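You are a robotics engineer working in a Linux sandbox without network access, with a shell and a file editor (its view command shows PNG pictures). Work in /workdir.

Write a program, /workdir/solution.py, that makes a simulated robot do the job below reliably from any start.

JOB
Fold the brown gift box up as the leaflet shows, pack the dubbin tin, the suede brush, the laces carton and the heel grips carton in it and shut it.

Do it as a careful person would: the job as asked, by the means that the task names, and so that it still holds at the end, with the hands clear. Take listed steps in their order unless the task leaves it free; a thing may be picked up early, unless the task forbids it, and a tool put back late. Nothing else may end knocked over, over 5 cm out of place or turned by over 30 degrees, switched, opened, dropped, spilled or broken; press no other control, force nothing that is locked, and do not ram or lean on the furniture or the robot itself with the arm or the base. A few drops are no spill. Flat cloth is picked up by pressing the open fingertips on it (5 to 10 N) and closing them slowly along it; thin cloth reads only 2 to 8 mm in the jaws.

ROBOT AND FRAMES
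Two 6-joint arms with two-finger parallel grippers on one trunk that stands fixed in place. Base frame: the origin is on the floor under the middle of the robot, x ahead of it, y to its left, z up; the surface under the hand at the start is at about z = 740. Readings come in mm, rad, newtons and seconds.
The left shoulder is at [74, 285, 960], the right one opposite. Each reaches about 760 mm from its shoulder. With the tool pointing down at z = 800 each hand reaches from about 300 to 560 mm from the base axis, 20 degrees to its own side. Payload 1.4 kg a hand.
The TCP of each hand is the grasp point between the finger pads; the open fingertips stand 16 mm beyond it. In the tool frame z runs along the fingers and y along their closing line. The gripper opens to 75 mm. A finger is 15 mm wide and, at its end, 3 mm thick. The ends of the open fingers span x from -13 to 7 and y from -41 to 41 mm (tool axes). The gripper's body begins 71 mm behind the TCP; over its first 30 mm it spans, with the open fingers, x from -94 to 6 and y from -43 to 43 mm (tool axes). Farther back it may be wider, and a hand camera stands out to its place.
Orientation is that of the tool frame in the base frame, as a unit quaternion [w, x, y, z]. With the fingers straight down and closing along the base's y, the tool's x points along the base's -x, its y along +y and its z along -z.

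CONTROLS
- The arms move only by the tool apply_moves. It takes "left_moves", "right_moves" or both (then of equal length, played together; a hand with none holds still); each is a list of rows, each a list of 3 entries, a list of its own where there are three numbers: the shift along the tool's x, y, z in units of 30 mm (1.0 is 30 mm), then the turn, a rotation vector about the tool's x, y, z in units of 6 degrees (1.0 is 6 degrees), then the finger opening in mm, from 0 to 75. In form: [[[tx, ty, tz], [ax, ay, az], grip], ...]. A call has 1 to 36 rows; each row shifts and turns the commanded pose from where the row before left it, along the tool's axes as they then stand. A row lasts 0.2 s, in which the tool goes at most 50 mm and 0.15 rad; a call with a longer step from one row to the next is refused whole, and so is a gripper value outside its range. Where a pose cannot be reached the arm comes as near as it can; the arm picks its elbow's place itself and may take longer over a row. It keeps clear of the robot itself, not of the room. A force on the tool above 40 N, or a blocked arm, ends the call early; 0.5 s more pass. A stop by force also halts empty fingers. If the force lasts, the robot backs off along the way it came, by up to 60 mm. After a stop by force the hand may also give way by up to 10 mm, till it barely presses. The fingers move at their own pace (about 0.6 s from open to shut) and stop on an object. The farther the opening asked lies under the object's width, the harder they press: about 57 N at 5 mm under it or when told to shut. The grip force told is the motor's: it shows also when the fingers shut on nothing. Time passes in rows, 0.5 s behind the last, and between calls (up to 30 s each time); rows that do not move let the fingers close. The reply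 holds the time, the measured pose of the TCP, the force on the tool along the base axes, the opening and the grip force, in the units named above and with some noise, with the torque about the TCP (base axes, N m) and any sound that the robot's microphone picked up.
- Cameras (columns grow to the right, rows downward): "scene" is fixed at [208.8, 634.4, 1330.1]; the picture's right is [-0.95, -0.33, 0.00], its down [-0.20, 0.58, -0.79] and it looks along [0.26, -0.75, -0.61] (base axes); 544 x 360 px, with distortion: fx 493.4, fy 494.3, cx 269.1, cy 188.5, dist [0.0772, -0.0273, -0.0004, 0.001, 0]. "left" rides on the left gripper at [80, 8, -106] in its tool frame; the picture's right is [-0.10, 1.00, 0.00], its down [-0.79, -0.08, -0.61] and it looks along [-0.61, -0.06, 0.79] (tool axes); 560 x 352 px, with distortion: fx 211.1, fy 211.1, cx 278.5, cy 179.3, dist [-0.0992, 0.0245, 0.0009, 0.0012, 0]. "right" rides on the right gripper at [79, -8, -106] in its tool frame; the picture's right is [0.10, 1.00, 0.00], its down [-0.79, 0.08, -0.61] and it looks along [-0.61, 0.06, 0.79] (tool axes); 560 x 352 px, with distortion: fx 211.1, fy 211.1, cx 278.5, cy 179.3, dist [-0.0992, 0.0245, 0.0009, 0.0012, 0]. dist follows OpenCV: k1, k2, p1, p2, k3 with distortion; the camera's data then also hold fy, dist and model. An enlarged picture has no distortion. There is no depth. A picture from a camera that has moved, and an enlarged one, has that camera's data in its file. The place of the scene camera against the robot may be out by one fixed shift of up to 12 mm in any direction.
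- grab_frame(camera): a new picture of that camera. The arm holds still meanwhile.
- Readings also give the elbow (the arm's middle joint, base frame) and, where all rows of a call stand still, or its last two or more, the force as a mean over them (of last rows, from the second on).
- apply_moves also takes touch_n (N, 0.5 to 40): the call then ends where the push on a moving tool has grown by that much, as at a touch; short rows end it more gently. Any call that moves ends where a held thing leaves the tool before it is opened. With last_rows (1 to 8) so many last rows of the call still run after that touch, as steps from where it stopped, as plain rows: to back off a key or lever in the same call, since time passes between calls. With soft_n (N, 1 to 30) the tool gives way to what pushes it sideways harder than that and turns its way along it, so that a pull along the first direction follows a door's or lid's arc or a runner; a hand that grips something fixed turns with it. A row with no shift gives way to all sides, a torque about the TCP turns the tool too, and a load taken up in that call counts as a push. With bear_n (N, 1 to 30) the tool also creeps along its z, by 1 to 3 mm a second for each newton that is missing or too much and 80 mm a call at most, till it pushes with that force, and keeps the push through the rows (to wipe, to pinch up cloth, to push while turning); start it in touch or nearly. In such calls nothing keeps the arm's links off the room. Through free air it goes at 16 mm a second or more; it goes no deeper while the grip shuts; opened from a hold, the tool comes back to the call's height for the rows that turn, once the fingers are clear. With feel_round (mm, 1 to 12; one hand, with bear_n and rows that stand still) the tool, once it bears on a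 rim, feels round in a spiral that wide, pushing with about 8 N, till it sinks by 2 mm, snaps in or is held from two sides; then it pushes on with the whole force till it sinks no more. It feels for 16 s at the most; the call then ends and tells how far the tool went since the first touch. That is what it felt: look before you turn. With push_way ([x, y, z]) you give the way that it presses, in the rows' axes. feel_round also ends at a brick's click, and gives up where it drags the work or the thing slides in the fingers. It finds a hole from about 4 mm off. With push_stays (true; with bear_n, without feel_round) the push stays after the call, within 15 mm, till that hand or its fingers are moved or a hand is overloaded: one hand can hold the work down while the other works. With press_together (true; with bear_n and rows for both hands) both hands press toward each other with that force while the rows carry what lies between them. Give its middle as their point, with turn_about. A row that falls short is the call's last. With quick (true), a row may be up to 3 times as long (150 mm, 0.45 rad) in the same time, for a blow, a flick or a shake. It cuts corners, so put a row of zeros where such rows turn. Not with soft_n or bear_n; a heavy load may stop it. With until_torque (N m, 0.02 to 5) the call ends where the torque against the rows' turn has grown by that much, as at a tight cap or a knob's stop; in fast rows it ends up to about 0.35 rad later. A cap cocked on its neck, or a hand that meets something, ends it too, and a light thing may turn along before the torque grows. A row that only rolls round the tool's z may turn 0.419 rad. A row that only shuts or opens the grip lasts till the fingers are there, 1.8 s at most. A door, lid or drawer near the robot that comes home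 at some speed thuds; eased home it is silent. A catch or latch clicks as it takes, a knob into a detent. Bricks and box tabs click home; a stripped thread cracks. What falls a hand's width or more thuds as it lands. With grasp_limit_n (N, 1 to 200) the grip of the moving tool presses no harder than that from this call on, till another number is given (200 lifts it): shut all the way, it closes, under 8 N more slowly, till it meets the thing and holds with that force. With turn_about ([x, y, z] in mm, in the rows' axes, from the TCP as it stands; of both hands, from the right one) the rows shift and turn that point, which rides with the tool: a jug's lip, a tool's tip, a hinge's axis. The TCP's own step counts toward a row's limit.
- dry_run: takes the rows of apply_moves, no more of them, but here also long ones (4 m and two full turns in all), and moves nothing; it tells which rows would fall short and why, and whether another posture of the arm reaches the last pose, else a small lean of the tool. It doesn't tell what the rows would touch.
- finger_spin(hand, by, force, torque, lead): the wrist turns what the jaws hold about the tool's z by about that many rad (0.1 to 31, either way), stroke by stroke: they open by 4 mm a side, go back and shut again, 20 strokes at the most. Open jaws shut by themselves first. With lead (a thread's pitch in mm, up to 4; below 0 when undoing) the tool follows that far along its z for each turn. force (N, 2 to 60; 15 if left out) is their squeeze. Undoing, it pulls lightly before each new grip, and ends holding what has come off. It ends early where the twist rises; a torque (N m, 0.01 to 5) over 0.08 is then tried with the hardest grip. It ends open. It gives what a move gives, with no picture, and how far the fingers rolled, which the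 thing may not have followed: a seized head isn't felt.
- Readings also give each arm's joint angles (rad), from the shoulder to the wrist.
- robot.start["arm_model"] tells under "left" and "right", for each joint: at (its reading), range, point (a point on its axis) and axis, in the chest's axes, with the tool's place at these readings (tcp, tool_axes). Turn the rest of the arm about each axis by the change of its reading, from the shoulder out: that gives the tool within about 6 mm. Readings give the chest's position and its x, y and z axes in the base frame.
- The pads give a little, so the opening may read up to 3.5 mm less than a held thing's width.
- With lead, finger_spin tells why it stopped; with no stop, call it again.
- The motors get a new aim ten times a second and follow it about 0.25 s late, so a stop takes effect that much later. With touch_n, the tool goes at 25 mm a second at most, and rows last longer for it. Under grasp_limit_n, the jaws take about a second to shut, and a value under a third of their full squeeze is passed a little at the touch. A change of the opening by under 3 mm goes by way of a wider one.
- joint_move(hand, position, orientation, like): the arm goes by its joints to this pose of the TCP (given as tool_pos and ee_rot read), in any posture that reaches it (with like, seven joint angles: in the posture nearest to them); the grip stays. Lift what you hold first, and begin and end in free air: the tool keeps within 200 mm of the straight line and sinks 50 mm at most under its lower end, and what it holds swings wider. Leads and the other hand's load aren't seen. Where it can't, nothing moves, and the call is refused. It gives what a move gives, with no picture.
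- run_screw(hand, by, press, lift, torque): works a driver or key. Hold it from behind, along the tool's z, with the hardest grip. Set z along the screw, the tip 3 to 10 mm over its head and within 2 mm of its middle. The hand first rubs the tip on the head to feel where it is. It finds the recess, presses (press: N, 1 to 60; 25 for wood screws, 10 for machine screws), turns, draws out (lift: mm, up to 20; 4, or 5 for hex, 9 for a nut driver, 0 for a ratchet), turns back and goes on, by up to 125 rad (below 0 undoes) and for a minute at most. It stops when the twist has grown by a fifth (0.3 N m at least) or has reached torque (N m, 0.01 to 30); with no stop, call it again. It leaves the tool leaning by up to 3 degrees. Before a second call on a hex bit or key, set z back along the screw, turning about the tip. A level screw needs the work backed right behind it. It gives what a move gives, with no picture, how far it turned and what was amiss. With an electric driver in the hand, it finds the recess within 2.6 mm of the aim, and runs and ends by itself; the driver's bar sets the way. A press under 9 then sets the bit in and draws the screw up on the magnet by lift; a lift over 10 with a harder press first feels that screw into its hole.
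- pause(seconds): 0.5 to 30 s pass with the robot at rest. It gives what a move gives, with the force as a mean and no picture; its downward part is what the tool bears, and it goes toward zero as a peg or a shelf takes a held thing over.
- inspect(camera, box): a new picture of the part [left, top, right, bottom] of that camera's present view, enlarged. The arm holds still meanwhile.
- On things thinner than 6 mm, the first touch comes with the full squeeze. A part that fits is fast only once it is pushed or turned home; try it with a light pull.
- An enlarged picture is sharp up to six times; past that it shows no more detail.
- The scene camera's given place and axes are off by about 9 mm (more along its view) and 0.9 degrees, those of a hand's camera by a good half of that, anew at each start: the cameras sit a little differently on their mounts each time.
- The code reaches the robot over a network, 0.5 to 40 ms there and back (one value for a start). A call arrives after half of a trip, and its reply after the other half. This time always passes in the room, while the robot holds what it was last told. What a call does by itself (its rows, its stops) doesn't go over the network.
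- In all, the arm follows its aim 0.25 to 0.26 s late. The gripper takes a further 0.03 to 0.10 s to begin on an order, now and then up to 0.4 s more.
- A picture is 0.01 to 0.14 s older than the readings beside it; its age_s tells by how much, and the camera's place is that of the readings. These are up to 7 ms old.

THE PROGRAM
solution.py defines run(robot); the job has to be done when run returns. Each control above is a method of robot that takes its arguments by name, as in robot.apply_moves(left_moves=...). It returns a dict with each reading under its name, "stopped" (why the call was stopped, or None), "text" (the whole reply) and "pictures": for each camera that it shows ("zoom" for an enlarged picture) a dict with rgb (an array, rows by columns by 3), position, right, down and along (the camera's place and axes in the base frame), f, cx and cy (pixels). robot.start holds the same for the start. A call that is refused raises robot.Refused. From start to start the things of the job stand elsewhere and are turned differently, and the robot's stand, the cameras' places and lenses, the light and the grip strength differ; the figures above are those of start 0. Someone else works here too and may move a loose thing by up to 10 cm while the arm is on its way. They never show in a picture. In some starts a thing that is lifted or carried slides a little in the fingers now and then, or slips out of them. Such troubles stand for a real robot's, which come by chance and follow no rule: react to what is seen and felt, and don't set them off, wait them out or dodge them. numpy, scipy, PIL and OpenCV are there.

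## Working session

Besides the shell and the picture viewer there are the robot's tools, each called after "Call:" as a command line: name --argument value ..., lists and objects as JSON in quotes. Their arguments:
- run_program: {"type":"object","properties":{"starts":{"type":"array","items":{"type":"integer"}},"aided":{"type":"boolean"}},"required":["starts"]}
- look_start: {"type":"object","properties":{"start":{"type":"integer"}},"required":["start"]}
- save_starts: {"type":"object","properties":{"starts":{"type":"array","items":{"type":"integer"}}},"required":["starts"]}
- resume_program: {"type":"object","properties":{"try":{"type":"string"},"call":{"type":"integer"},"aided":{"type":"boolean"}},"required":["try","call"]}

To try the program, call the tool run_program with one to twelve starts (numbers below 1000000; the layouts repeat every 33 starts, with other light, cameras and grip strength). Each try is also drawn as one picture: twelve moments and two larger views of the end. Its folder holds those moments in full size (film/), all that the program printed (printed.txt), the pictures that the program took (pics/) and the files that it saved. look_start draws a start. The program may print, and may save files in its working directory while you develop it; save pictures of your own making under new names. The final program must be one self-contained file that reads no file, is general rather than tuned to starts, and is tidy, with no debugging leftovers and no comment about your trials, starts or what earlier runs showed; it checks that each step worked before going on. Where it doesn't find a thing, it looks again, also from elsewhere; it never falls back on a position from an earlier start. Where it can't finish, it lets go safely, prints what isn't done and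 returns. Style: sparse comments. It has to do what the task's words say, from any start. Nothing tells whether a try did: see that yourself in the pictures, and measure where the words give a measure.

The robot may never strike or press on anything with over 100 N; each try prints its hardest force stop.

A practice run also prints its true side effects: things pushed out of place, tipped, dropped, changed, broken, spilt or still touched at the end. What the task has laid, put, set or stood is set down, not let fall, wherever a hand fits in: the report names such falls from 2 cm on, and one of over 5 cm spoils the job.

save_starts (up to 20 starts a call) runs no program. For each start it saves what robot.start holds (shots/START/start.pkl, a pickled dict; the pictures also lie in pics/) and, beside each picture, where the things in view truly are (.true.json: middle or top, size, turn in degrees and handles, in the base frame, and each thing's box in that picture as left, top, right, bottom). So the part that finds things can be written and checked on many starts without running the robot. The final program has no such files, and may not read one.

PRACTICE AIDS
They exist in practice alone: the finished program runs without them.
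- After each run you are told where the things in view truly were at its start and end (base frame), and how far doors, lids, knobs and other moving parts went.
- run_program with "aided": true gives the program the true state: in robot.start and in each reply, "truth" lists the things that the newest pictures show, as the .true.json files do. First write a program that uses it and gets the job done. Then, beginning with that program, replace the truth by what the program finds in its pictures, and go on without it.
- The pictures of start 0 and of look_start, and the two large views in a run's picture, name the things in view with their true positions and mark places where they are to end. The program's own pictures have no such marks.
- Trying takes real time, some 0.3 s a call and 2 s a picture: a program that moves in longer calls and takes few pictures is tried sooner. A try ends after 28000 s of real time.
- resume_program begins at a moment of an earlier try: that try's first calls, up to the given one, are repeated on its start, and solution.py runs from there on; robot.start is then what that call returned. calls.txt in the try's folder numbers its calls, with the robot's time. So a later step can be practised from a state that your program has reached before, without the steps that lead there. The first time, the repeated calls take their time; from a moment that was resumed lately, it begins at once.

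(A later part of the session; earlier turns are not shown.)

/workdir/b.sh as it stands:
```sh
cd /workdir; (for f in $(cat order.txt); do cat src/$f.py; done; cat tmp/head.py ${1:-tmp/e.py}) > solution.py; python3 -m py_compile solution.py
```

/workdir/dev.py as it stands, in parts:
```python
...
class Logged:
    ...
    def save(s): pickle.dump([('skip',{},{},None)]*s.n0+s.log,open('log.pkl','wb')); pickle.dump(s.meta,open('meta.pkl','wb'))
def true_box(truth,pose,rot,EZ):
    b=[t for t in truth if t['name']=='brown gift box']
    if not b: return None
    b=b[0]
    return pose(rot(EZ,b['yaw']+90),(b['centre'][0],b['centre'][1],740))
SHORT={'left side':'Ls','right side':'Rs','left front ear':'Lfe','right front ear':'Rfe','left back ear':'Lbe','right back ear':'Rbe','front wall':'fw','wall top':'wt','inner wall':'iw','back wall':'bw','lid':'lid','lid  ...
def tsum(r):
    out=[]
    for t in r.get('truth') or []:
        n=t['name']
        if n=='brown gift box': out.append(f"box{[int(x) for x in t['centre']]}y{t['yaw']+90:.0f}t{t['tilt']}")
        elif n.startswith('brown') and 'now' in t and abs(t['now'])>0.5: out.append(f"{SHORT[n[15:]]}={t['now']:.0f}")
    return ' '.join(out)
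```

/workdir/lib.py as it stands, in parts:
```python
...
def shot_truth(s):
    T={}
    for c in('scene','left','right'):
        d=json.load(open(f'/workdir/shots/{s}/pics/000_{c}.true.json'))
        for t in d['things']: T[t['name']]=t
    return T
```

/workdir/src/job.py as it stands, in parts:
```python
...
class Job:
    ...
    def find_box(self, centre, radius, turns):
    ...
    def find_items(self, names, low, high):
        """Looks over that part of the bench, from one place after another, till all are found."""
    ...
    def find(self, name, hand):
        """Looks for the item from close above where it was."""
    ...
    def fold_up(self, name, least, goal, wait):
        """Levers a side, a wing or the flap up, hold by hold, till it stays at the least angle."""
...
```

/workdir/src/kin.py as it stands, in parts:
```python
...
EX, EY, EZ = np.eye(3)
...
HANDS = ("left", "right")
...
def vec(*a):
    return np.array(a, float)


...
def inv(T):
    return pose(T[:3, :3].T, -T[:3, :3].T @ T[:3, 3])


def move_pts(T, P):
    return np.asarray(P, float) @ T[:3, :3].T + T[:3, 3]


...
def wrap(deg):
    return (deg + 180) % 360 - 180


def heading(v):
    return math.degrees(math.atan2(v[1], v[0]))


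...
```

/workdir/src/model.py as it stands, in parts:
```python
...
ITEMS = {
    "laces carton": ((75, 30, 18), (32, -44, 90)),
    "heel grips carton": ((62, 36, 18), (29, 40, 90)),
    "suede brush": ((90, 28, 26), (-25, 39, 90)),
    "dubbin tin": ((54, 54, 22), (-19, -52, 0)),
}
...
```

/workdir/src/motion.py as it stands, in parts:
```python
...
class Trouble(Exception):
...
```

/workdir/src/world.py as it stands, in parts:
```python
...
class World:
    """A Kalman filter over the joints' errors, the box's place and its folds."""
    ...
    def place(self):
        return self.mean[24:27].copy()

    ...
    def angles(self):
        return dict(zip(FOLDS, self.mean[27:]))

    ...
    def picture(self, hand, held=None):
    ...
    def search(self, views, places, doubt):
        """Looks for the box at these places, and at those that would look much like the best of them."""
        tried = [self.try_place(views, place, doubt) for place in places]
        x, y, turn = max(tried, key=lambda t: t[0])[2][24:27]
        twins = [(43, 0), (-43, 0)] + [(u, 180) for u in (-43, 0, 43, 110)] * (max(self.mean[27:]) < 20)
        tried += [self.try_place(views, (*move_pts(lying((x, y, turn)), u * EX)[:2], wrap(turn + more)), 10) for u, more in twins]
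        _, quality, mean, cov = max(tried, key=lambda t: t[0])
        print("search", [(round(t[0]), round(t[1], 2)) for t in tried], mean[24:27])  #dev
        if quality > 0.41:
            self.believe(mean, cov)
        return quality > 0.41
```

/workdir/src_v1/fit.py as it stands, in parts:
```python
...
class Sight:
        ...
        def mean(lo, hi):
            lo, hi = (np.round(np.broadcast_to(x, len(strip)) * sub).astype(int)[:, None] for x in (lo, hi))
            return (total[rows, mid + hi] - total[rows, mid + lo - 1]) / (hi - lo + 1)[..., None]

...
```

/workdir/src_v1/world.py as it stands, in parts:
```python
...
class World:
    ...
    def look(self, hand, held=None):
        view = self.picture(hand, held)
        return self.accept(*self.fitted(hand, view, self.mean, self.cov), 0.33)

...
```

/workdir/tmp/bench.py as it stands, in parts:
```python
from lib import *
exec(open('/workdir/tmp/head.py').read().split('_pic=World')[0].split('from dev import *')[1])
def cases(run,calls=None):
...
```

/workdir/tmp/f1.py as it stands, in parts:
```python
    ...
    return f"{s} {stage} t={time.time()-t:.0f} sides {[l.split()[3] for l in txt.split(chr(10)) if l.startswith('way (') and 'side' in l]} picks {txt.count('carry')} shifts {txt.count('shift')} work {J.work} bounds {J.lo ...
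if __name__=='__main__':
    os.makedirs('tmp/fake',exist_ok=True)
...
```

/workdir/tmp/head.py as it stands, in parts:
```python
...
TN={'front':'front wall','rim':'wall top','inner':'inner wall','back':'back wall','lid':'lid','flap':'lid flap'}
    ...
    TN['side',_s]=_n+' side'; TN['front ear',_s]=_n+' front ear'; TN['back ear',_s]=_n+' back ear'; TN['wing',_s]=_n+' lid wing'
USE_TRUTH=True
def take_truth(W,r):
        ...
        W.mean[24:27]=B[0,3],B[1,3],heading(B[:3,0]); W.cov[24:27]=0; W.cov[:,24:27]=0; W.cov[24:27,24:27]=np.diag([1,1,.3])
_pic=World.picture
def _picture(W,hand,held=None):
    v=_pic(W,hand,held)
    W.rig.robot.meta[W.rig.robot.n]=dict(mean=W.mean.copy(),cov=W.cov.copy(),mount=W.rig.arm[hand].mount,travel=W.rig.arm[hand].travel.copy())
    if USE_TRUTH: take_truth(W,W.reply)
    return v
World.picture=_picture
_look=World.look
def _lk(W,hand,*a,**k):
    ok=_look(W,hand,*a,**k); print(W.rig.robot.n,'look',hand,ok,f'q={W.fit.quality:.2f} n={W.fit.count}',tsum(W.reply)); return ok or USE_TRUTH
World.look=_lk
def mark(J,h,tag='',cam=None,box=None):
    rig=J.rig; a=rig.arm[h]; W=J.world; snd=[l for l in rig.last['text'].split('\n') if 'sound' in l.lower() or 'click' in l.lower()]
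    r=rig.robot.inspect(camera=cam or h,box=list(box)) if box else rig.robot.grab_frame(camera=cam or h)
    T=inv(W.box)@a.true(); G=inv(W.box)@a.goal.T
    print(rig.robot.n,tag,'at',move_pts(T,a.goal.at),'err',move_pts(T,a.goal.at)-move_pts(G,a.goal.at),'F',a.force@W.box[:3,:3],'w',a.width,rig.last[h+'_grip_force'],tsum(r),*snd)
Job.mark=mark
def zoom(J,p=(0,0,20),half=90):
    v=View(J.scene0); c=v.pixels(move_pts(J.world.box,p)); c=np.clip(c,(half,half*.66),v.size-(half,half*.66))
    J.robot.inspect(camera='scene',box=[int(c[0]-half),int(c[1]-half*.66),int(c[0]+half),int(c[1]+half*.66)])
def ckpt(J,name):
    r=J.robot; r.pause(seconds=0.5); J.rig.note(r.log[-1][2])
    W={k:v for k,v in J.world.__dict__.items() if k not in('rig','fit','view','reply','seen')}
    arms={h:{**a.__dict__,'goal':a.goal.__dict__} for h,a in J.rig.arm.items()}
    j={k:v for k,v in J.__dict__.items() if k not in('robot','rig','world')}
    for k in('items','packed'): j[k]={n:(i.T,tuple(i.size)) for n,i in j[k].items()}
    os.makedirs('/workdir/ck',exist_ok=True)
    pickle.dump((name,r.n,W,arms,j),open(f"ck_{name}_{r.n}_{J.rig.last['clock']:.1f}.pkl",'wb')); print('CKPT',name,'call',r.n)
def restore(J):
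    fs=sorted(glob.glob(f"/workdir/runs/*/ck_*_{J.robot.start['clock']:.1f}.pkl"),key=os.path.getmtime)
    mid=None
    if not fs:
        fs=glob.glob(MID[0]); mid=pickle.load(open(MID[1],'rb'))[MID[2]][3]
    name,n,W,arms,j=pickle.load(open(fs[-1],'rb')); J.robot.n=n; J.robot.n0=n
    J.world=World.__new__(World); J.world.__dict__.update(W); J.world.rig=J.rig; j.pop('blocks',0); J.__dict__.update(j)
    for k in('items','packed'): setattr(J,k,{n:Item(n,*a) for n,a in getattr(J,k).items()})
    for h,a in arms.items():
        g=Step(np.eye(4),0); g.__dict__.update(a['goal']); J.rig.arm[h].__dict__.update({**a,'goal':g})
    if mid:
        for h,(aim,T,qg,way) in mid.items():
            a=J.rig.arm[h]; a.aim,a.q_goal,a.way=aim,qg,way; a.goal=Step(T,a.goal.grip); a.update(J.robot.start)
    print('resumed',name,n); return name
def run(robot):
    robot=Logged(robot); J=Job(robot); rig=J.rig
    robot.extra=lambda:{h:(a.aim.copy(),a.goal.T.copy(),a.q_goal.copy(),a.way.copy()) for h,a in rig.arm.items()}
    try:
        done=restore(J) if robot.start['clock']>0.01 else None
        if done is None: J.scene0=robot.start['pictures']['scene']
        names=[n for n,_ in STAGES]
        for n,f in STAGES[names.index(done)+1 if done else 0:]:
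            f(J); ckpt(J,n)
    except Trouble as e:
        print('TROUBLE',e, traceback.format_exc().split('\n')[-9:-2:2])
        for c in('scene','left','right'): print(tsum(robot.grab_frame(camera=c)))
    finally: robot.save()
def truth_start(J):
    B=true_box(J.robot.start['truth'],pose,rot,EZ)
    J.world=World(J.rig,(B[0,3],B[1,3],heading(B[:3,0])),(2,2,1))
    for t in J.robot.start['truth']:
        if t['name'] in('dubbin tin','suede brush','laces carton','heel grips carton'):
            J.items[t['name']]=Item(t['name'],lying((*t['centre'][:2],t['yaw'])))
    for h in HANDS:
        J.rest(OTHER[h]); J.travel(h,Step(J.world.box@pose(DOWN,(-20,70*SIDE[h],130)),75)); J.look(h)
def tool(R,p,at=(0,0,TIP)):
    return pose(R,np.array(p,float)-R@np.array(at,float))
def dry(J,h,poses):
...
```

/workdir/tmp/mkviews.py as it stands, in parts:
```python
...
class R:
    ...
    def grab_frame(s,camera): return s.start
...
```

```bash
cd /workdir && python3 - <<'EOF'
p='/workdir/tmp/head.py'; s=open(p).read()
i=s.index('USE_TRUTH=True'); j=s.index('def mark(')
s=s[:i]+'''_pic=World.picture
def _picture(W,hand,held=None):
    v=_pic(W,hand,held)
    W.rig.robot.meta[W.rig.robot.n]=dict(mean=W.mean.copy(),cov=W.cov.copy(),mount=W.rig.arm[hand].mount,mask=np.packbits(v.mask))
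    return v
World.picture=_picture
def errs(W,r):
    T={t['name']:t for t in r.get('truth') or []}; B=true_box(T.values(),pose,rot,EZ); out=''
    if B is not None: out=f"d{(W.place[:2]-B[:2,3]).round().astype(int).tolist()}{wrap(W.place[2]-heading(B[:3,0])):+.0f}"
    for k,n in TN.items():
        t=T.get('brown gift box '+n)
        if t and abs(t['now']-W.angles[k])>4: out+=f" !{SHORT[n]}~{W.angles[k]:.0f}"
    return out
_take=World.take
def _tk(W,hand,*a,**k):
    ok=_take(W,hand,*a,**k); print(W.rig.robot.n,'look',hand,'ok' if ok else 'BAD',f'q={W.fit.quality:.2f} n={W.fit.count}',errs(W,W.reply),tsum(W.reply)); return ok
World.take=_tk
_print=print
def print(*a):
    with open('dev.txt','a') as f: _print(*a,file=f)
'''+s[j:]
s=s.replace("def mark(J,h,tag='',cam=None,box=None):\n","def mark(J,h,tag='',cam=None,box=None):\n    if not J.robot.start.get('truth'): return\n")
s=s.replace("""j={k:v for k,v in J.__dict__.items() if k not in('robot','rig','world')}""","""j={k:v for k,v in J.__dict__.items() if k not in('robot','rig','world')}; j['clicks']=J.rig.clicks""")
s=s.replace("j.pop('blocks',0);","J.rig.clicks=j.pop('clicks',0);")
i=s.index('def run(robot)')
s=s[:i]+'''def run(robot):
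    robot=Logged(robot); J=Job(robot); rig=J.rig; n=None; t0=time.time()
    robot.extra=lambda:{h:(a.aim.copy(),a.goal.T.copy(),a.q_goal.copy(),a.way.copy()) for h,a in rig.arm.items()}
    try:
        done=restore(J) if robot.start['clock']>0.01 else None
        if done is None: J.scene0=robot.start['pictures']['scene']
        names=[n for n,_ in STAGES]
        for n,f in STAGES[names.index(done)+1 if done else 0:]:
            f(J); ckpt(J,n)
        _print('ALL DONE',robot.n,round(time.time()-t0))
    except Exception as e:
        print('TROUBLE',e, traceback.format_exc().split('\\n')[-9:-2]); _print('TROUBLE in',n,robot.n,repr(e))
        for c in('scene','left','right'): print(robot.n+1,tsum(robot.grab_frame(camera=c)))
    finally: robot.save()
def item_errs(J):
    for t in J.robot.start.get('truth') or []:
        if t['name'] in J.items:
            T=J.items[t['name']].T; print('   item',t['name'],T[:2,3]-t['centre'][:2],round((heading(T[:3,0])-t['yaw']+90)%180-90))
def lies(J,cam):
    for t in J.robot.grab_frame(camera=cam).get('truth') or []:
        if t['name'] in J.packed: print('   lies',t['name'],move_pts(inv(J.world.box),t['centre']),round(wrap(t['yaw']-J.world.place[2])),t['tilt'])
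'''
open(p,'w').write(s)
EOF
cat > tmp/e.py <<'EOF'
def survey(J): J.survey(); item_errs(J); print(J.low,J.high,J.work)
STAGES=[('survey',survey)]
STAGES+=[(f'side{s}',lambda J,s=s:J.fold_up(('side',s),80,142,22)) for s in(1,-1)]
EOF
cat > rr.sh <<'EOF'
# rr.sh pattern [grep -v regex] [width]
cd /workdir; for d in $(ls -d runs/$1*); do echo "== $d"; grep -vE "${2:-^\$}" $d/dev.txt | sed -E 's/ at \[[^]]*\]//; s/ +/ /g' | cut -c1-${3:-150}; done
EOF
sh b.sh
```

```text
(no output)
```

Call:
run_program --starts '[0,2,3,8,19,26]' --aided true

```text
start 0: the program ran to its end; ended at 3 s after 6 calls; force stops 0; side effects: none; picture: runs/072_start0/film.png
truly, at the start (base frame, mm): brown gift box middle [367.0, -118.0, 741.0], turned -68.0 degrees; dubbin tin middle [206.0, 142.0, 751.0], turned -173.0 degrees; brown gift box inside top [369.0, -118.0, 743.0], turned -68.0 degrees; suede brush middle [353.0, 160.0, 753.0], turned -151.0 degrees; laces carton middle [397.0, -375.0, 749.0], turned -166.0 degrees; heel grips carton middle [220.0, -340.0, 749.0], turned -87.0 degrees; brown gift box left side middle [321.0, -4.0, 741.0], turned to 0.0 degrees (shut 90.0, open 0.0); brown gift box left front ear middle [237.0, -39.0, 741.0], turned to -0.0 degrees (shut 90.0, open 0.0); brown gift box left back ear middle [404.0, 29.0, 741.0], turned to 0.0 degrees (shut 90.0, open 0.0); brown gift box right front ear middle [329.0, -267.0, 741.0], turned to -0.0 degrees (shut 90.0, open 0.0); brown gift box right side middle [414.0, -233.0, 741.0], turned to 0.0 degrees (shut 90.0, open 0.0); brown gift box front wall middle [285.0, -152.0, 741.0], turned to -0.0 degrees (shut 90.0, open 0.0); brown gift box wall top middle [262.0, -161.0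, 741.0], turned to -0.0 degrees (shut 90.0, open 0.0); brown gift box inner wall middle [239.0, -170.0, 741.0], turned to 0.0 degrees (shut 90.0, open 0.0); brown gift box left lid wing middle [488.0, 52.0, 741.0], turned to 0.0 degrees (shut 90.0, open 0.0); brown gift box back wall middle [450.0, -85.0, 741.0], turned to -0.0 degrees (shut 90.0, open 0.0)
truly, at the end (base frame, mm): brown gift box middle [367.0, -118.0, 741.0], turned -68.0 degrees; dubbin tin middle [206.0, 142.0, 751.0], turned -173.0 degrees; brown gift box inside top [369.0, -118.0, 743.0], turned -68.0 degrees; suede brush middle [353.0, 160.0, 753.0], turned -151.0 degrees; laces carton middle [397.0, -375.0, 749.0], turned -166.0 degrees; heel grips carton middle [220.0, -340.0, 749.0], turned -87.0 degrees; brown gift box left side middle [321.0, -4.0, 741.0], turned to 0.0 degrees (shut 90.0, open 0.0); brown gift box left front ear middle [237.0, -39.0, 741.0], turned to -0.0 degrees (shut 90.0, open 0.0); brown gift box left back ear middle [404.0, 29.0, 741.0], turned to 0.0 degrees (shut 90.0, open 0.0); brown gift box right front ear middle [329.0, -267.0, 741.0], turned to -0.0 degrees (shut 90.0, open 0.0); brown gift box right side middle [414.0, -233.0, 741.0], turned to 0.0 degrees (shut 90.0, open 0.0); brown gift box front wall middle [285.0, -152.0, 741.0], turned to -0.0 degrees (shut 90.0, open 0.0); brown gift box wall top middle [262.0, -161.0, 741.0], turned to -0.0 degrees (shut 90.0, open 0.0); brown gift box inner wall middle [239.0, -170.0, 741.0], turned to 0.0 degrees (shut 90.0, open 0.0); brown gift box left lid wing middle [488.0, 52.0, 741.0], turned to 0.0 degrees (shut 90.0, open 0.0); brown gift box back wall middle [450.0, -85.0, 741.0], turned to -0.0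 degrees (shut 90.0, open 0.0)
truly, parts that move: brown gift box left side turns from 90 (shut) to 0 (open) degrees: 0 at the start, 0 to 0 on the way, 0 at the end; brown gift box left front ear turns from 90 (shut) to 0 (open) degrees: -0 at the start, -0 to -0 on the way, -0 at the end; brown gift box left back ear turns from 90 (shut) to 0 (open) degrees: 0 at the start, 0 to 0 on the way, 0 at the end; brown gift box right front ear turns from 90 (shut) to 0 (open) degrees: -0 at the start, -0 to -0 on the way, -0 at the end; brown gift box right side turns from 90 (shut) to 0 (open) degrees: 0 at the start, 0 to 0 on the way, 0 at the end; brown gift box front wall turns from 90 (shut) to 0 (open) degrees: -0 at the start, -0 to -0 on the way, -0 at the end; brown gift box wall top turns from 90 (shut) to 0 (open) degrees: -0 at the start, -0 to -0 on the way, -0 at the end; brown gift box inner wall turns from 90 (shut) to 0 (open) degrees: 0 at the start, 0 to 0 on the way, 0 at the end
TROUBLE in survey 3 TypeError("can't multiply sequence by non-int of type 'numpy.bool'")

start 2: the program ran to its end; ended at 4 s after 6 calls; force stops 0; side effects: none; picture: runs/072_start2/film.png
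truly, at the start (base frame, mm): brown gift box middle [529.0, 11.0, 741.0], turned 100.0 degrees; dubbin tin middle [568.0, 205.0, 751.0], turned 102.0 degrees; brown gift box inside top [528.0, 11.0, 743.0], turned 100.0 degrees; suede brush middle [381.0, 218.0, 753.0], turned -1.0 degrees; laces carton middle [486.0, -385.0, 749.0], turned 43.0 degrees; heel grips carton middle [382.0, -383.0, 749.0], turned -152.0 degrees; skate wheel middle [392.0, 407.0, 776.0], turned 0.0 degrees; skate wheel middle [392.0, 327.0, 776.0], turned 0.0 degrees; brown gift box left lid wing middle [374.0, -130.0, 741.0], turned to 0.0 degrees (shut 90.0, open 0.0); blue barrel cushion middle [473.0, 422.0, 754.0], turned -90.0 degrees; brown gift box lid flap middle [280.0, -31.0, 741.0], turned to -0.0 degrees (shut 90.0, open 0.0); yellow cone cushion middle [473.0, 367.0, 754.0], turned -90.0 degrees; thumb nut middle [473.0, 312.0, 756.0], turned -90.0 degrees; brown gift box lid middle [358.0, -18.0, 741.0], turned to 0.0 degrees (shut 90.0, open 0.0); brown gift box left back ear middle [462.0, -125.0, 741.0], turned to 0.0 degrees (shut 90.0, open 0.0); cushion washer middle [538.0, 422.0, 760.0], turned -90.0 degrees
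truly, at the end (base frame, mm): brown gift box middle [529.0, 11.0, 741.0], turned 100.0 degrees; dubbin tin middle [568.0, 205.0, 751.0], turned 102.0 degrees; brown gift box inside top [528.0, 11.0, 743.0], turned 100.0 degrees; suede brush middle [381.0, 218.0, 753.0], turned -1.0 degrees; laces carton middle [486.0, -385.0, 749.0], turned 43.0 degrees; heel grips carton middle [382.0, -383.0, 749.0], turned -152.0 degrees; skate wheel middle [392.0, 407.0, 776.0], turned 0.0 degrees; skate wheel middle [392.0, 327.0, 776.0], turned 0.0 degrees; brown gift box left lid wing middle [374.0, -130.0, 741.0], turned to 0.0 degrees (shut 90.0, open 0.0); blue barrel cushion middle [473.0, 422.0, 754.0], turned -90.0 degrees; brown gift box lid flap middle [280.0, -31.0, 741.0], turned to -0.0 degrees (shut 90.0, open 0.0); yellow cone cushion middle [473.0, 367.0, 754.0], turned -90.0 degrees; thumb nut middle [473.0, 312.0, 756.0], turned -90.0 degrees; brown gift box lid middle [358.0, -18.0, 741.0], turned to 0.0 degrees (shut 90.0, open 0.0); brown gift box left back ear middle [462.0, -125.0, 741.0], turned to 0.0 degrees (shut 90.0, open 0.0); cushion washer middle [538.0, 422.0, 760.0], turned -90.0 degrees
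truly, parts that move: brown gift box left lid wing turns from 90 (shut) to 0 (open) degrees: 0 at the start, 0 to 0 on the way, 0 at the end; brown gift box lid flap turns from 90 (shut) to 0 (open) degrees: -0 at the start, -0 to -0 on the way, -0 at the end; brown gift box lid turns from 90 (shut) to 0 (open) degrees: 0 at the start, 0 to 0 on the way, 0 at the end; brown gift box left back ear turns from 90 (shut) to 0 (open) degrees: 0 at the start, 0 to 0 on the way, 0 at the end
TROUBLE in survey 3 TypeError("can't multiply sequence by non-int of type 'numpy.bool'")

start 3: the program ran to its end; ended at 3 s after 6 calls; force stops 0; side effects: none; picture: runs/072_start3/film.png
truly, at the start (base frame, mm): brown gift box middle [437.0, -162.0, 741.0], turned -68.0 degrees; dubbin tin middle [456.0, 93.0, 751.0], turned 79.0 degrees; brown gift box inside top [439.0, -161.0, 743.0], turned -68.0 degrees; suede brush middle [573.0, 135.0, 753.0], turned 148.0 degrees; laces carton middle [389.0, -449.0, 749.0], turned 77.0 degrees; heel grips carton middle [566.0, -340.0, 749.0], turned -28.0 degrees; skate wheel middle [342.0, 357.0, 776.0], turned 0.0 degrees; skate wheel middle [342.0, 277.0, 776.0], turned 0.0 degrees; brown gift box wall top middle [332.0, -205.0, 741.0], turned to -0.0 degrees (shut 90.0, open 0.0); brown gift box front wall middle [355.0, -196.0, 741.0], turned to -0.0 degrees (shut 90.0, open 0.0); brown gift box inner wall middle [309.0, -214.0, 741.0], turned to 0.0 degrees (shut 90.0, open 0.0); brown gift box right front ear middle [400.0, -310.0, 741.0], turned to -0.0 degrees (shut 90.0, open 0.0); blue barrel cushion middle [423.0, 372.0, 754.0], turned -90.0 degrees; yellow cone cushion middle [423.0, 317.0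, 754.0], turned -90.0 degrees; brown gift box right side middle [484.0, -276.0, 741.0], turned to 0.0 degrees (shut 90.0, open 0.0); thumb nut middle [423.0, 262.0, 756.0], turned -90.0 degrees
truly, at the end (base frame, mm): brown gift box middle [437.0, -162.0, 741.0], turned -68.0 degrees; dubbin tin middle [456.0, 93.0, 751.0], turned 79.0 degrees; brown gift box inside top [439.0, -161.0, 743.0], turned -68.0 degrees; suede brush middle [573.0, 135.0, 753.0], turned 148.0 degrees; laces carton middle [389.0, -449.0, 749.0], turned 77.0 degrees; heel grips carton middle [566.0, -340.0, 749.0], turned -28.0 degrees; skate wheel middle [342.0, 357.0, 776.0], turned 0.0 degrees; skate wheel middle [342.0, 277.0, 776.0], turned 0.0 degrees; brown gift box wall top middle [332.0, -205.0, 741.0], turned to -0.0 degrees (shut 90.0, open 0.0); brown gift box front wall middle [355.0, -196.0, 741.0], turned to -0.0 degrees (shut 90.0, open 0.0); brown gift box inner wall middle [309.0, -214.0, 741.0], turned to 0.0 degrees (shut 90.0, open 0.0); brown gift box right front ear middle [400.0, -310.0, 741.0], turned to -0.0 degrees (shut 90.0, open 0.0); blue barrel cushion middle [423.0, 372.0, 754.0], turned -90.0 degrees; yellow cone cushion middle [423.0, 317.0, 754.0], turned -90.0 degrees; brown gift box right side middle [484.0, -276.0, 741.0], turned to 0.0 degrees (shut 90.0, open 0.0); thumb nut middle [423.0, 262.0, 756.0], turned -90.0 degrees
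truly, parts that move: brown gift box wall top turns from 90 (shut) to 0 (open) degrees: -0 at the start, -0 to -0 on the way, -0 at the end; brown gift box front wall turns from 90 (shut) to 0 (open) degrees: -0 at the start, -0 to -0 on the way, -0 at the end; brown gift box inner wall turns from 90 (shut) to 0 (open) degrees: 0 at the start, 0 to 0 on the way, 0 at the end; brown gift box right front ear turns from 90 (shut) to 0 (open) degrees: -0 at the start, -0 to -0 on the way, -0 at the end; brown gift box right side turns from 90 (shut) to 0 (open) degrees: 0 at the start, 0 to 0 on the way, 0 at the end
TROUBLE in survey 3 TypeError("can't multiply sequence by non-int of type 'numpy.bool'")

start 8: the program ran to its end; ended at 4 s after 6 calls; force stops 0; side effects: none; picture: runs/072_start8/film.png
truly, at the start (base frame, mm): brown gift box middle [491.0, -52.0, 741.0], turned -114.0 degrees; dubbin tin middle [548.0, 264.0, 751.0], turned -113.0 degrees; brown gift box inside top [492.0, -52.0, 743.0], turned -114.0 degrees; suede brush middle [343.0, 126.0, 753.0], turned -96.0 degrees; laces carton middle [432.0, -267.0, 749.0], turned -87.0 degrees; heel grips carton middle [474.0, -380.0, 749.0], turned -24.0 degrees; brown gift box right front ear middle [357.0, -127.0, 741.0], turned to -0.0 degrees (shut 90.0, open 0.0); brown gift box right side middle [441.0, -164.0, 741.0], turned to 0.0 degrees (shut 90.0, open 0.0); brown gift box inner wall middle [364.0, 5.0, 741.0], turned to 0.0 degrees (shut 90.0, open 0.0); brown gift box wall top middle [386.0, -5.0, 741.0], turned to -0.0 degrees (shut 90.0, open 0.0); brown gift box front wall middle [409.0, -15.0, 741.0], turned to -0.0 degrees (shut 90.0, open 0.0); brown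 gift box left front ear middle [457.0, 98.0, 741.0], turned to -0.0 degrees (shut 90.0, open 0.0); brown gift box right back ear middle [522.0, -200.0, 741.0], turned to 0.0 degrees (shut 90.0, open 0.0); brown gift box left side middle [541.0, 61.0, 741.0], turned to 0.0 degrees (shut 90.0, open 0.0); brown gift box back wall middle [572.0, -88.0, 741.0], turned to -0.0 degrees (shut 90.0, open 0.0); brown gift box right lid wing middle [606.0, -226.0, 741.0], turned to 0.0 degrees (shut 90.0, open 0.0)
truly, at the end (base frame, mm): brown gift box middle [491.0, -52.0, 741.0], turned -114.0 degrees; dubbin tin middle [548.0, 264.0, 751.0], turned -113.0 degrees; brown gift box inside top [492.0, -52.0, 743.0], turned -114.0 degrees; suede brush middle [343.0, 126.0, 753.0], turned -96.0 degrees; laces carton middle [432.0, -267.0, 749.0], turned -87.0 degrees; heel grips carton middle [474.0, -380.0, 749.0], turned -24.0 degrees; brown gift box right front ear middle [357.0, -127.0, 741.0], turned to -0.0 degrees (shut 90.0, open 0.0); brown gift box right side middle [441.0, -164.0, 741.0], turned to 0.0 degrees (shut 90.0, open 0.0); brown gift box inner wall middle [364.0, 5.0, 741.0], turned to 0.0 degrees (shut 90.0, open 0.0); brown gift box wall top middle [386.0, -5.0, 741.0], turned to -0.0 degrees (shut 90.0, open 0.0); brown gift box front wall middle [409.0, -15.0, 741.0], turned to -0.0 degrees (shut 90.0, open 0.0); brown gift box left front ear middle [457.0, 98.0, 741.0], turned to -0.0 degrees (shut 90.0, open 0.0); brown gift box right back ear middle [522.0, -200.0, 741.0], turned to 0.0 degrees (shut 90.0, open 0.0); brown gift box left side middle [541.0, 61.0, 741.0], turned to 0.0 degrees (shut 90.0, open 0.0); brown gift box back wall middle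 [572.0, -88.0, 741.0], turned to -0.0 degrees (shut 90.0, open 0.0); brown gift box right lid wing middle [606.0, -226.0, 741.0], turned to 0.0 degrees (shut 90.0, open 0.0)
truly, parts that move: brown gift box right front ear turns from 90 (shut) to 0 (open) degrees: -0 at the start, -0 to -0 on the way, -0 at the end; brown gift box right side turns from 90 (shut) to 0 (open) degrees: 0 at the start, 0 to 0 on the way, 0 at the end; brown gift box inner wall turns from 90 (shut) to 0 (open) degrees: 0 at the start, 0 to 0 on the way, 0 at the end; brown gift box wall top turns from 90 (shut) to 0 (open) degrees: -0 at the start, -0 to -0 on the way, -0 at the end; brown gift box front wall turns from 90 (shut) to 0 (open) degrees: -0 at the start, -0 to -0 on the way, -0 at the end; brown gift box left front ear turns from 90 (shut) to 0 (open) degrees: -0 at the start, -0 to -0 on the way, -0 at the end; brown gift box right back ear turns from 90 (shut) to 0 (open) degrees: 0 at the start, 0 to 0 on the way, 0 at the end; brown gift box left side turns from 90 (shut) to 0 (open) degrees: 0 at the start, 0 to 0 on the way, 0 at the end
TROUBLE in survey 3 TypeError("can't multiply sequence by non-int of type 'numpy.bool'")

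start 19: the program ran to its end; ended at 3 s after 6 calls; force stops 0; side effects: none; picture: runs/072_start19/film.png
truly, at the start (base frame, mm): brown gift box middle [490.0, -194.0, 741.0], turned -5.0 degrees; dubbin tin middle [630.0, 124.0, 751.0], turned 20.0 degrees; brown gift box inside top [490.0, -192.0, 743.0], turned -5.0 degrees; suede brush middle [402.0, 135.0, 753.0], turned 39.0 degrees; laces carton middle [365.0, -421.0, 749.0], turned 116.0 degrees; heel grips carton middle [582.0, -402.0, 749.0], turned 9.0 degrees; skate wheel middle [392.0, 407.0, 776.0], turned 0.0 degrees; skate wheel middle [392.0, 327.0, 776.0], turned 0.0 degrees; brown gift box left front ear middle [360.0, -275.0, 741.0], turned to -0.0 degrees (shut 90.0, open 0.0); brown gift box left side middle [367.0, -184.0, 741.0], turned to 0.0 degrees (shut 90.0, open 0.0); yellow cone cushion middle [473.0, 367.0, 754.0], turned -90.0 degrees; blue barrel cushion middle [473.0, 422.0, 754.0], turned -90.0 degrees; brown gift box front wall middle [483.0, -283.0, 741.0], turned to -0.0 degrees (shut 90.0, open 0.0); brown gift box wall top middle [481.0, -308.0, 741.0], turned to -0.0 degrees (shut 90.0, open 0.0); brown gift box inner wall middle [479.0, -332.0, 741.0], turned to 0.0 degrees (shut 90.0, open 0.0); brown gift box left back ear middle [375.0, -96.0, 741.0], turned to 0.0 degrees (shut 90.0, open 0.0)
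truly, at the end (base frame, mm): brown gift box middle [490.0, -194.0, 741.0], turned -5.0 degrees; dubbin tin middle [630.0, 124.0, 751.0], turned 20.0 degrees; brown gift box inside top [490.0, -192.0, 743.0], turned -5.0 degrees; suede brush middle [402.0, 135.0, 753.0], turned 39.0 degrees; laces carton middle [365.0, -421.0, 749.0], turned 116.0 degrees; heel grips carton middle [582.0, -402.0, 749.0], turned 9.0 degrees; skate wheel middle [392.0, 407.0, 776.0], turned 0.0 degrees; skate wheel middle [392.0, 327.0, 776.0], turned 0.0 degrees; brown gift box left front ear middle [360.0, -275.0, 741.0], turned to -0.0 degrees (shut 90.0, open 0.0); brown gift box left side middle [367.0, -184.0, 741.0], turned to 0.0 degrees (shut 90.0, open 0.0); yellow cone cushion middle [473.0, 367.0, 754.0], turned -90.0 degrees; blue barrel cushion middle [473.0, 422.0, 754.0], turned -90.0 degrees; brown gift box front wall middle [483.0, -283.0, 741.0], turned to -0.0 degrees (shut 90.0, open 0.0); brown gift box wall top middle [481.0, -308.0, 741.0], turned to -0.0 degrees (shut 90.0, open 0.0); brown gift box inner wall middle [479.0, -332.0, 741.0], turned to 0.0 degrees (shut 90.0, open 0.0); brown gift box left back ear middle [375.0, -96.0, 741.0], turned to 0.0 degrees (shut 90.0, open 0.0)
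truly, parts that move: brown gift box left front ear turns from 90 (shut) to 0 (open) degrees: -0 at the start, -0 to -0 on the way, -0 at the end; brown gift box left side turns from 90 (shut) to 0 (open) degrees: 0 at the start, 0 to 0 on the way, 0 at the end; brown gift box front wall turns from 90 (shut) to 0 (open) degrees: -0 at the start, -0 to -0 on the way, -0 at the end; brown gift box wall top turns from 90 (shut) to 0 (open) degrees: -0 at the start, -0 to -0 on the way, -0 at the end; brown gift box inner wall turns from 90 (shut) to 0 (open) degrees: 0 at the start, 0 to 0 on the way, 0 at the end; brown gift box left back ear turns from 90 (shut) to 0 (open) degrees: 0 at the start, 0 to 0 on the way, 0 at the end
TROUBLE in survey 3 TypeError("can't multiply sequence by non-int of type 'numpy.bool'")

start 26: the program ran to its end; ended at 3 s after 6 calls; force stops 0; side effects: none; picture: runs/072_start26/film.png
truly, at the start (base frame, mm): brown gift box middle [333.0, -115.0, 741.0], turned 131.0 degrees; dubbin tin middle [196.0, 86.0, 751.0], turned -36.0 degrees; brown gift box inside top [332.0, -117.0, 743.0], turned 131.0 degrees; suede brush middle [342.0, 179.0, 753.0], turned 11.0 degrees; laces carton middle [412.0, -417.0, 749.0], turned 113.0 degrees; heel grips carton middle [548.0, -384.0, 749.0], turned 53.0 degrees; brown gift box right side middle [253.0, -22.0, 741.0], turned to 0.0 degrees (shut 90.0, open 0.0); brown gift box right front ear middle [322.0, 37.0, 741.0], turned to -0.0 degrees (shut 90.0, open 0.0); brown gift box right back ear middle [186.0, -80.0, 741.0], turned to 0.0 degrees (shut 90.0, open 0.0); brown gift box front wall middle [401.0, -57.0, 741.0], turned to -0.0 degrees (shut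 90.0, open 0.0); brown gift box wall top middle [419.0, -41.0, 741.0], turned to -0.0 degrees (shut 90.0, open 0.0); brown gift box left lid wing middle [273.0, -316.0, 741.0], turned to 0.0 degrees (shut 90.0, open 0.0); brown gift box inner wall middle [438.0, -25.0, 741.0], turned to -0.0 degrees (shut 90.0, open 0.0); brown gift box left back ear middle [345.0, -266.0, 741.0], turned to 0.0 degrees (shut 90.0, open 0.0); brown gift box lid middle [201.0, -228.0, 741.0], turned to -0.0 degrees (shut 90.0, open 0.0); brown gift box back wall middle [265.0, -174.0, 741.0], turned to -0.0 degrees (shut 90.0, open 0.0)
truly, at the end (base frame, mm): brown gift box middle [333.0, -115.0, 741.0], turned 131.0 degrees; dubbin tin middle [196.0, 86.0, 751.0], turned -36.0 degrees; brown gift box inside top [332.0, -117.0, 743.0], turned 131.0 degrees; suede brush middle [342.0, 179.0, 753.0], turned 11.0 degrees; laces carton middle [412.0, -417.0, 749.0], turned 113.0 degrees; heel grips carton middle [548.0, -384.0, 749.0], turned 53.0 degrees; brown gift box right side middle [253.0, -22.0, 741.0], turned to 0.0 degrees (shut 90.0, open 0.0); brown gift box right front ear middle [322.0, 37.0, 741.0], turned to -0.0 degrees (shut 90.0, open 0.0); brown gift box right back ear middle [186.0, -80.0, 741.0], turned to 0.0 degrees (shut 90.0, open 0.0); brown gift box front wall middle [401.0, -57.0, 741.0], turned to -0.0 degrees (shut 90.0, open 0.0); brown gift box wall top middle [419.0, -41.0, 741.0], turned to -0.0 degrees (shut 90.0, open 0.0); brown gift box left lid wing middle [273.0, -316.0, 741.0], turned to 0.0 degrees (shut 90.0, open 0.0); brown gift box inner wall middle [438.0, -25.0, 741.0], turned to -0.0 degrees (shut 90.0, open 0.0); brown gift box left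 back ear middle [345.0, -266.0, 741.0], turned to 0.0 degrees (shut 90.0, open 0.0); brown gift box lid middle [201.0, -228.0, 741.0], turned to -0.0 degrees (shut 90.0, open 0.0); brown gift box back wall middle [265.0, -174.0, 741.0], turned to -0.0 degrees (shut 90.0, open 0.0)
truly, parts that move: brown gift box right side turns from 90 (shut) to 0 (open) degrees: 0 at the start, 0 to 0 on the way, 0 at the end; brown gift box right front ear turns from 90 (shut) to 0 (open) degrees: -0 at the start, -0 to -0 on the way, -0 at the end; brown gift box right back ear turns from 90 (shut) to 0 (open) degrees: 0 at the start, 0 to 0 on the way, 0 at the end; brown gift box front wall turns from 90 (shut) to 0 (open) degrees: -0 at the start, -0 to -0 on the way, -0 at the end; brown gift box wall top turns from 90 (shut) to 0 (open) degrees: -0 at the start, -0 to -0 on the way, -0 at the end; brown gift box left lid wing turns from 90 (shut) to 0 (open) degrees: 0 at the start, 0 to 0 on the way, 0 at the end; brown gift box inner wall turns from 90 (shut) to 0 (open) degrees: -0 at the start, -0 to -0 on the way, -0 at the end; brown gift box left back ear turns from 90 (shut) to 0 (open) degrees: 0 at the start, 0 to 0 on the way, 0 at the end
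TROUBLE in survey 3 TypeError("can't multiply sequence by non-int of type 'numpy.bool'")
```

```bash
cd /workdir && sed -i 's/\* (max(self.mean\[27:\]) < 20)/* bool(max(self.mean[27:]) < 20)/' src/world.py && cat > tmp/s2.py <<'EOF'
# offline smoke test of find_box / find_items / find / look on the saved start pictures
from lib import *
from multiprocessing import Pool
import io,contextlib
class Still:
    def __init__(s,st): s.start=st
    def grab_frame(s,camera): return s.start
    def inspect(s,camera,box): return {'pictures':{'zoom':s.start['pictures']['scene']}}
def one(k):
    cv2.setNumThreads(1)
    st=pickle.load(open(f'shots/{k}/start.pkl','rb')); T=shot_truth(k); b=T['brown gift box']; J=Job(Still(st)); W=J.world; t=time.time()
    n=[0]
    def lookout(p):
        n[0]+=1
        if n[0]>1: raise Trouble('would move')
        return {h:W.picture(h) for h in HANDS}
    J.lookout=lookout; out=io.StringIO()
    with contextlib.redirect_stdout(out):
        try:
            n[0]=1; J.find_box(vec(430,-90),260,np.arange(-180,180,4)); r=f"d{(W.place[:2]-b['centre'][:2]).round()} {wrap(W.place[2]-b['yaw']-90):.0f}"
            if 'items' in sys.argv:
                J.look('left'); n[0]=0
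                with suppress(Trouble): J.find_items(ITEMS,*BENCH)
                r+=str({m[:5]:(i.T[:2,3]-T[m]['centre'][:2]).round().tolist() for m,i in J.items.items()})
                with suppress(Trouble): J.find(next(iter(J.items)),'right')
        except Trouble as e: r=str(e)
    L=out.getvalue().split('\n'); S=[l for l in L if l.startswith('search')][0]; c=sorted(eval(S[7:S.index(']')+1].replace('np.float64','')),reverse=True)
    return f"{k} {r} {c[:3]} mounts {[l.split()[-1] for l in L if l.startswith('mount')][:2]} {time.time()-t:.0f}s"
if __name__=='__main__':
    for l in Pool(2).imap(one,[int(a) for a in sys.argv[1:] if a.isdigit()] or range(33)): print(l,flush=True)
EOF
./py tmp/s2.py 0 3 items; ./py tmp/s2.py
```

```text
0 d[2. 5.] 3{'laces': [14.0, 8.0], 'suede': [-10.0, 5.0], 'dubbi': [-9.0, -2.0]} [(136, 0.54), (135, 0.53), (122, 0.54)] mounts ['0.59', '0.62'] 20s
3 d[-1. -1.] 1{'laces': [4.0, 1.0], 'dubbi': [-4.0, -1.0]} [(124, 0.53), (122, 0.53), (121, 0.52)] mounts ['0.26', '0.53'] 17s
0 d[2. 5.] 3 [(136, 0.54), (135, 0.53), (122, 0.54)] mounts ['0.59', '0.62'] 8s
1 d[-9. -1.] -1 [(121, 0.53), (45, 0.53), (39, 0.53)] mounts ['0.66', '0.63'] 8s
2 d[-6. -1.] -1 [(174, 0.6), (166, 0.58), (83, 0.59)] mounts ['0.46', '0.65'] 8s
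3 d[-1. -1.] 1 [(124, 0.53), (122, 0.53), (121, 0.52)] mounts ['0.26', '0.53'] 8s
4 d[17.  0.] -0 [(161, 0.56), (160, 0.56), (160, 0.56)] mounts ['0.61', '0.66'] 8s
5 d[-7. -0.] -1 [(151, 0.53), (150, 0.53), (148, 0.53)] mounts ['0.63', '0.57'] 8s
6 d[10.  5.] 1 [(129, 0.5), (129, 0.5), (128, 0.5)] mounts ['0.56', '0.57'] 8s
7 d[7. 3.] 1 [(132, 0.55), (130, 0.55), (130, 0.55)] mounts ['0.53', '0.67'] 8s
8 d[ 9. -7.] -1 [(144, 0.56), (112, 0.55), (50, 0.55)] mounts ['0.62', '0.66'] 8s
9 would move [(-26, 0.23), (-30, 0.2), (-40, 0.19)] mounts ['0.63', '0.64'] 8s
10 d[-1. -2.] -0 [(104, 0.51), (72, 0.48), (56, 0.51)] mounts ['0.41', '0.59'] 8s
11 d[-14.   3.] -1 [(157, 0.55), (156, 0.55), (156, 0.54)] mounts ['0.61', '0.66'] 9s
12 d[-2. -6.] -2 [(172, 0.56), (171, 0.56), (171, 0.56)] mounts ['0.7', '0.66'] 9s
13 d[5. 1.] -1 [(154, 0.54), (153, 0.54), (152, 0.53)] mounts ['0.65', '0.61'] 8s
14 d[4. 5.] 0 [(169, 0.57), (169, 0.57), (159, 0.56)] mounts ['0.66', '0.64'] 9s
15 d[-0.  1.] 1 [(130, 0.51), (129, 0.5), (118, 0.5)] mounts ['0.62', '0.65'] 9s
16 would move [(-4, 0), (-7, 0), (-11, 0)] mounts ['0.67', '0.65'] 8s
17 d[ 1. -2.] -1 [(113, 0.52), (113, 0.52), (110, 0.52)] mounts ['0.36', '0.55'] 8s
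18 d[6. 0.] 2 [(133, 0.52), (133, 0.52), (130, 0.52)] mounts ['0.64', '0.7'] 8s
19 d[ -1. -10.] -1 [(146, 0.56), (79, 0.57), (66, 0.56)] mounts ['0.54', '0.67'] 9s
20 d[-11.   2.] 1 [(119, 0.54), (115, 0.54), (45, 0.54)] mounts ['0.67', '0.61'] 9s
21 d[2. 0.] 1 [(138, 0.55), (134, 0.54), (60, 0.56)] mounts ['0.66', '0.68'] 9s
22 d[6. 2.] 2 [(152, 0.57), (152, 0.57), (152, 0.57)] mounts ['0.59', '0.69'] 9s
23 d[3. 1.] 2 [(117, 0.5), (107, 0.51), (33, 0.36)] mounts ['0.58', '0.61'] 9s
24 d[15.  6.] 1 [(124, 0.59), (123, 0.59), (114, 0.58)] mounts ['0.5', '0.63'] 8s
25 d[ 7. -6.] -0 [(147, 0.54), (143, 0.53), (127, 0.53)] mounts ['0.65', '0.61'] 9s
26 d[ 1. -1.] -1 [(125, 0.53), (123, 0.52), (122, 0.52)] mounts ['0.66', '0.63'] 8s
27 d[-4. -4.] -1 [(138, 0.56), (135, 0.56), (122, 0.51)] mounts ['0.64', '0.64'] 9s
28 d[0. 3.] -1 [(152, 0.53), (149, 0.53), (148, 0.52)] mounts ['0.65', '0.66'] 8s
29 d[3. 3.] -1 [(138, 0.53), (136, 0.52), (133, 0.53)] mounts ['0.7', '0.6'] 8s
30 d[-1. -2.] 0 [(156, 0.56), (154, 0.56), (151, 0.56)] mounts ['0.66', '0.65'] 9s
31 d[-0. -1.] 0 [(141, 0.53), (140, 0.53), (138, 0.53)] mounts ['0.66', '0.65'] 9s
32 would move [(-15, 0.24), (-29, 0.2), (-33, 0.21)] mounts ['0.53', '0.57'] 6s
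```

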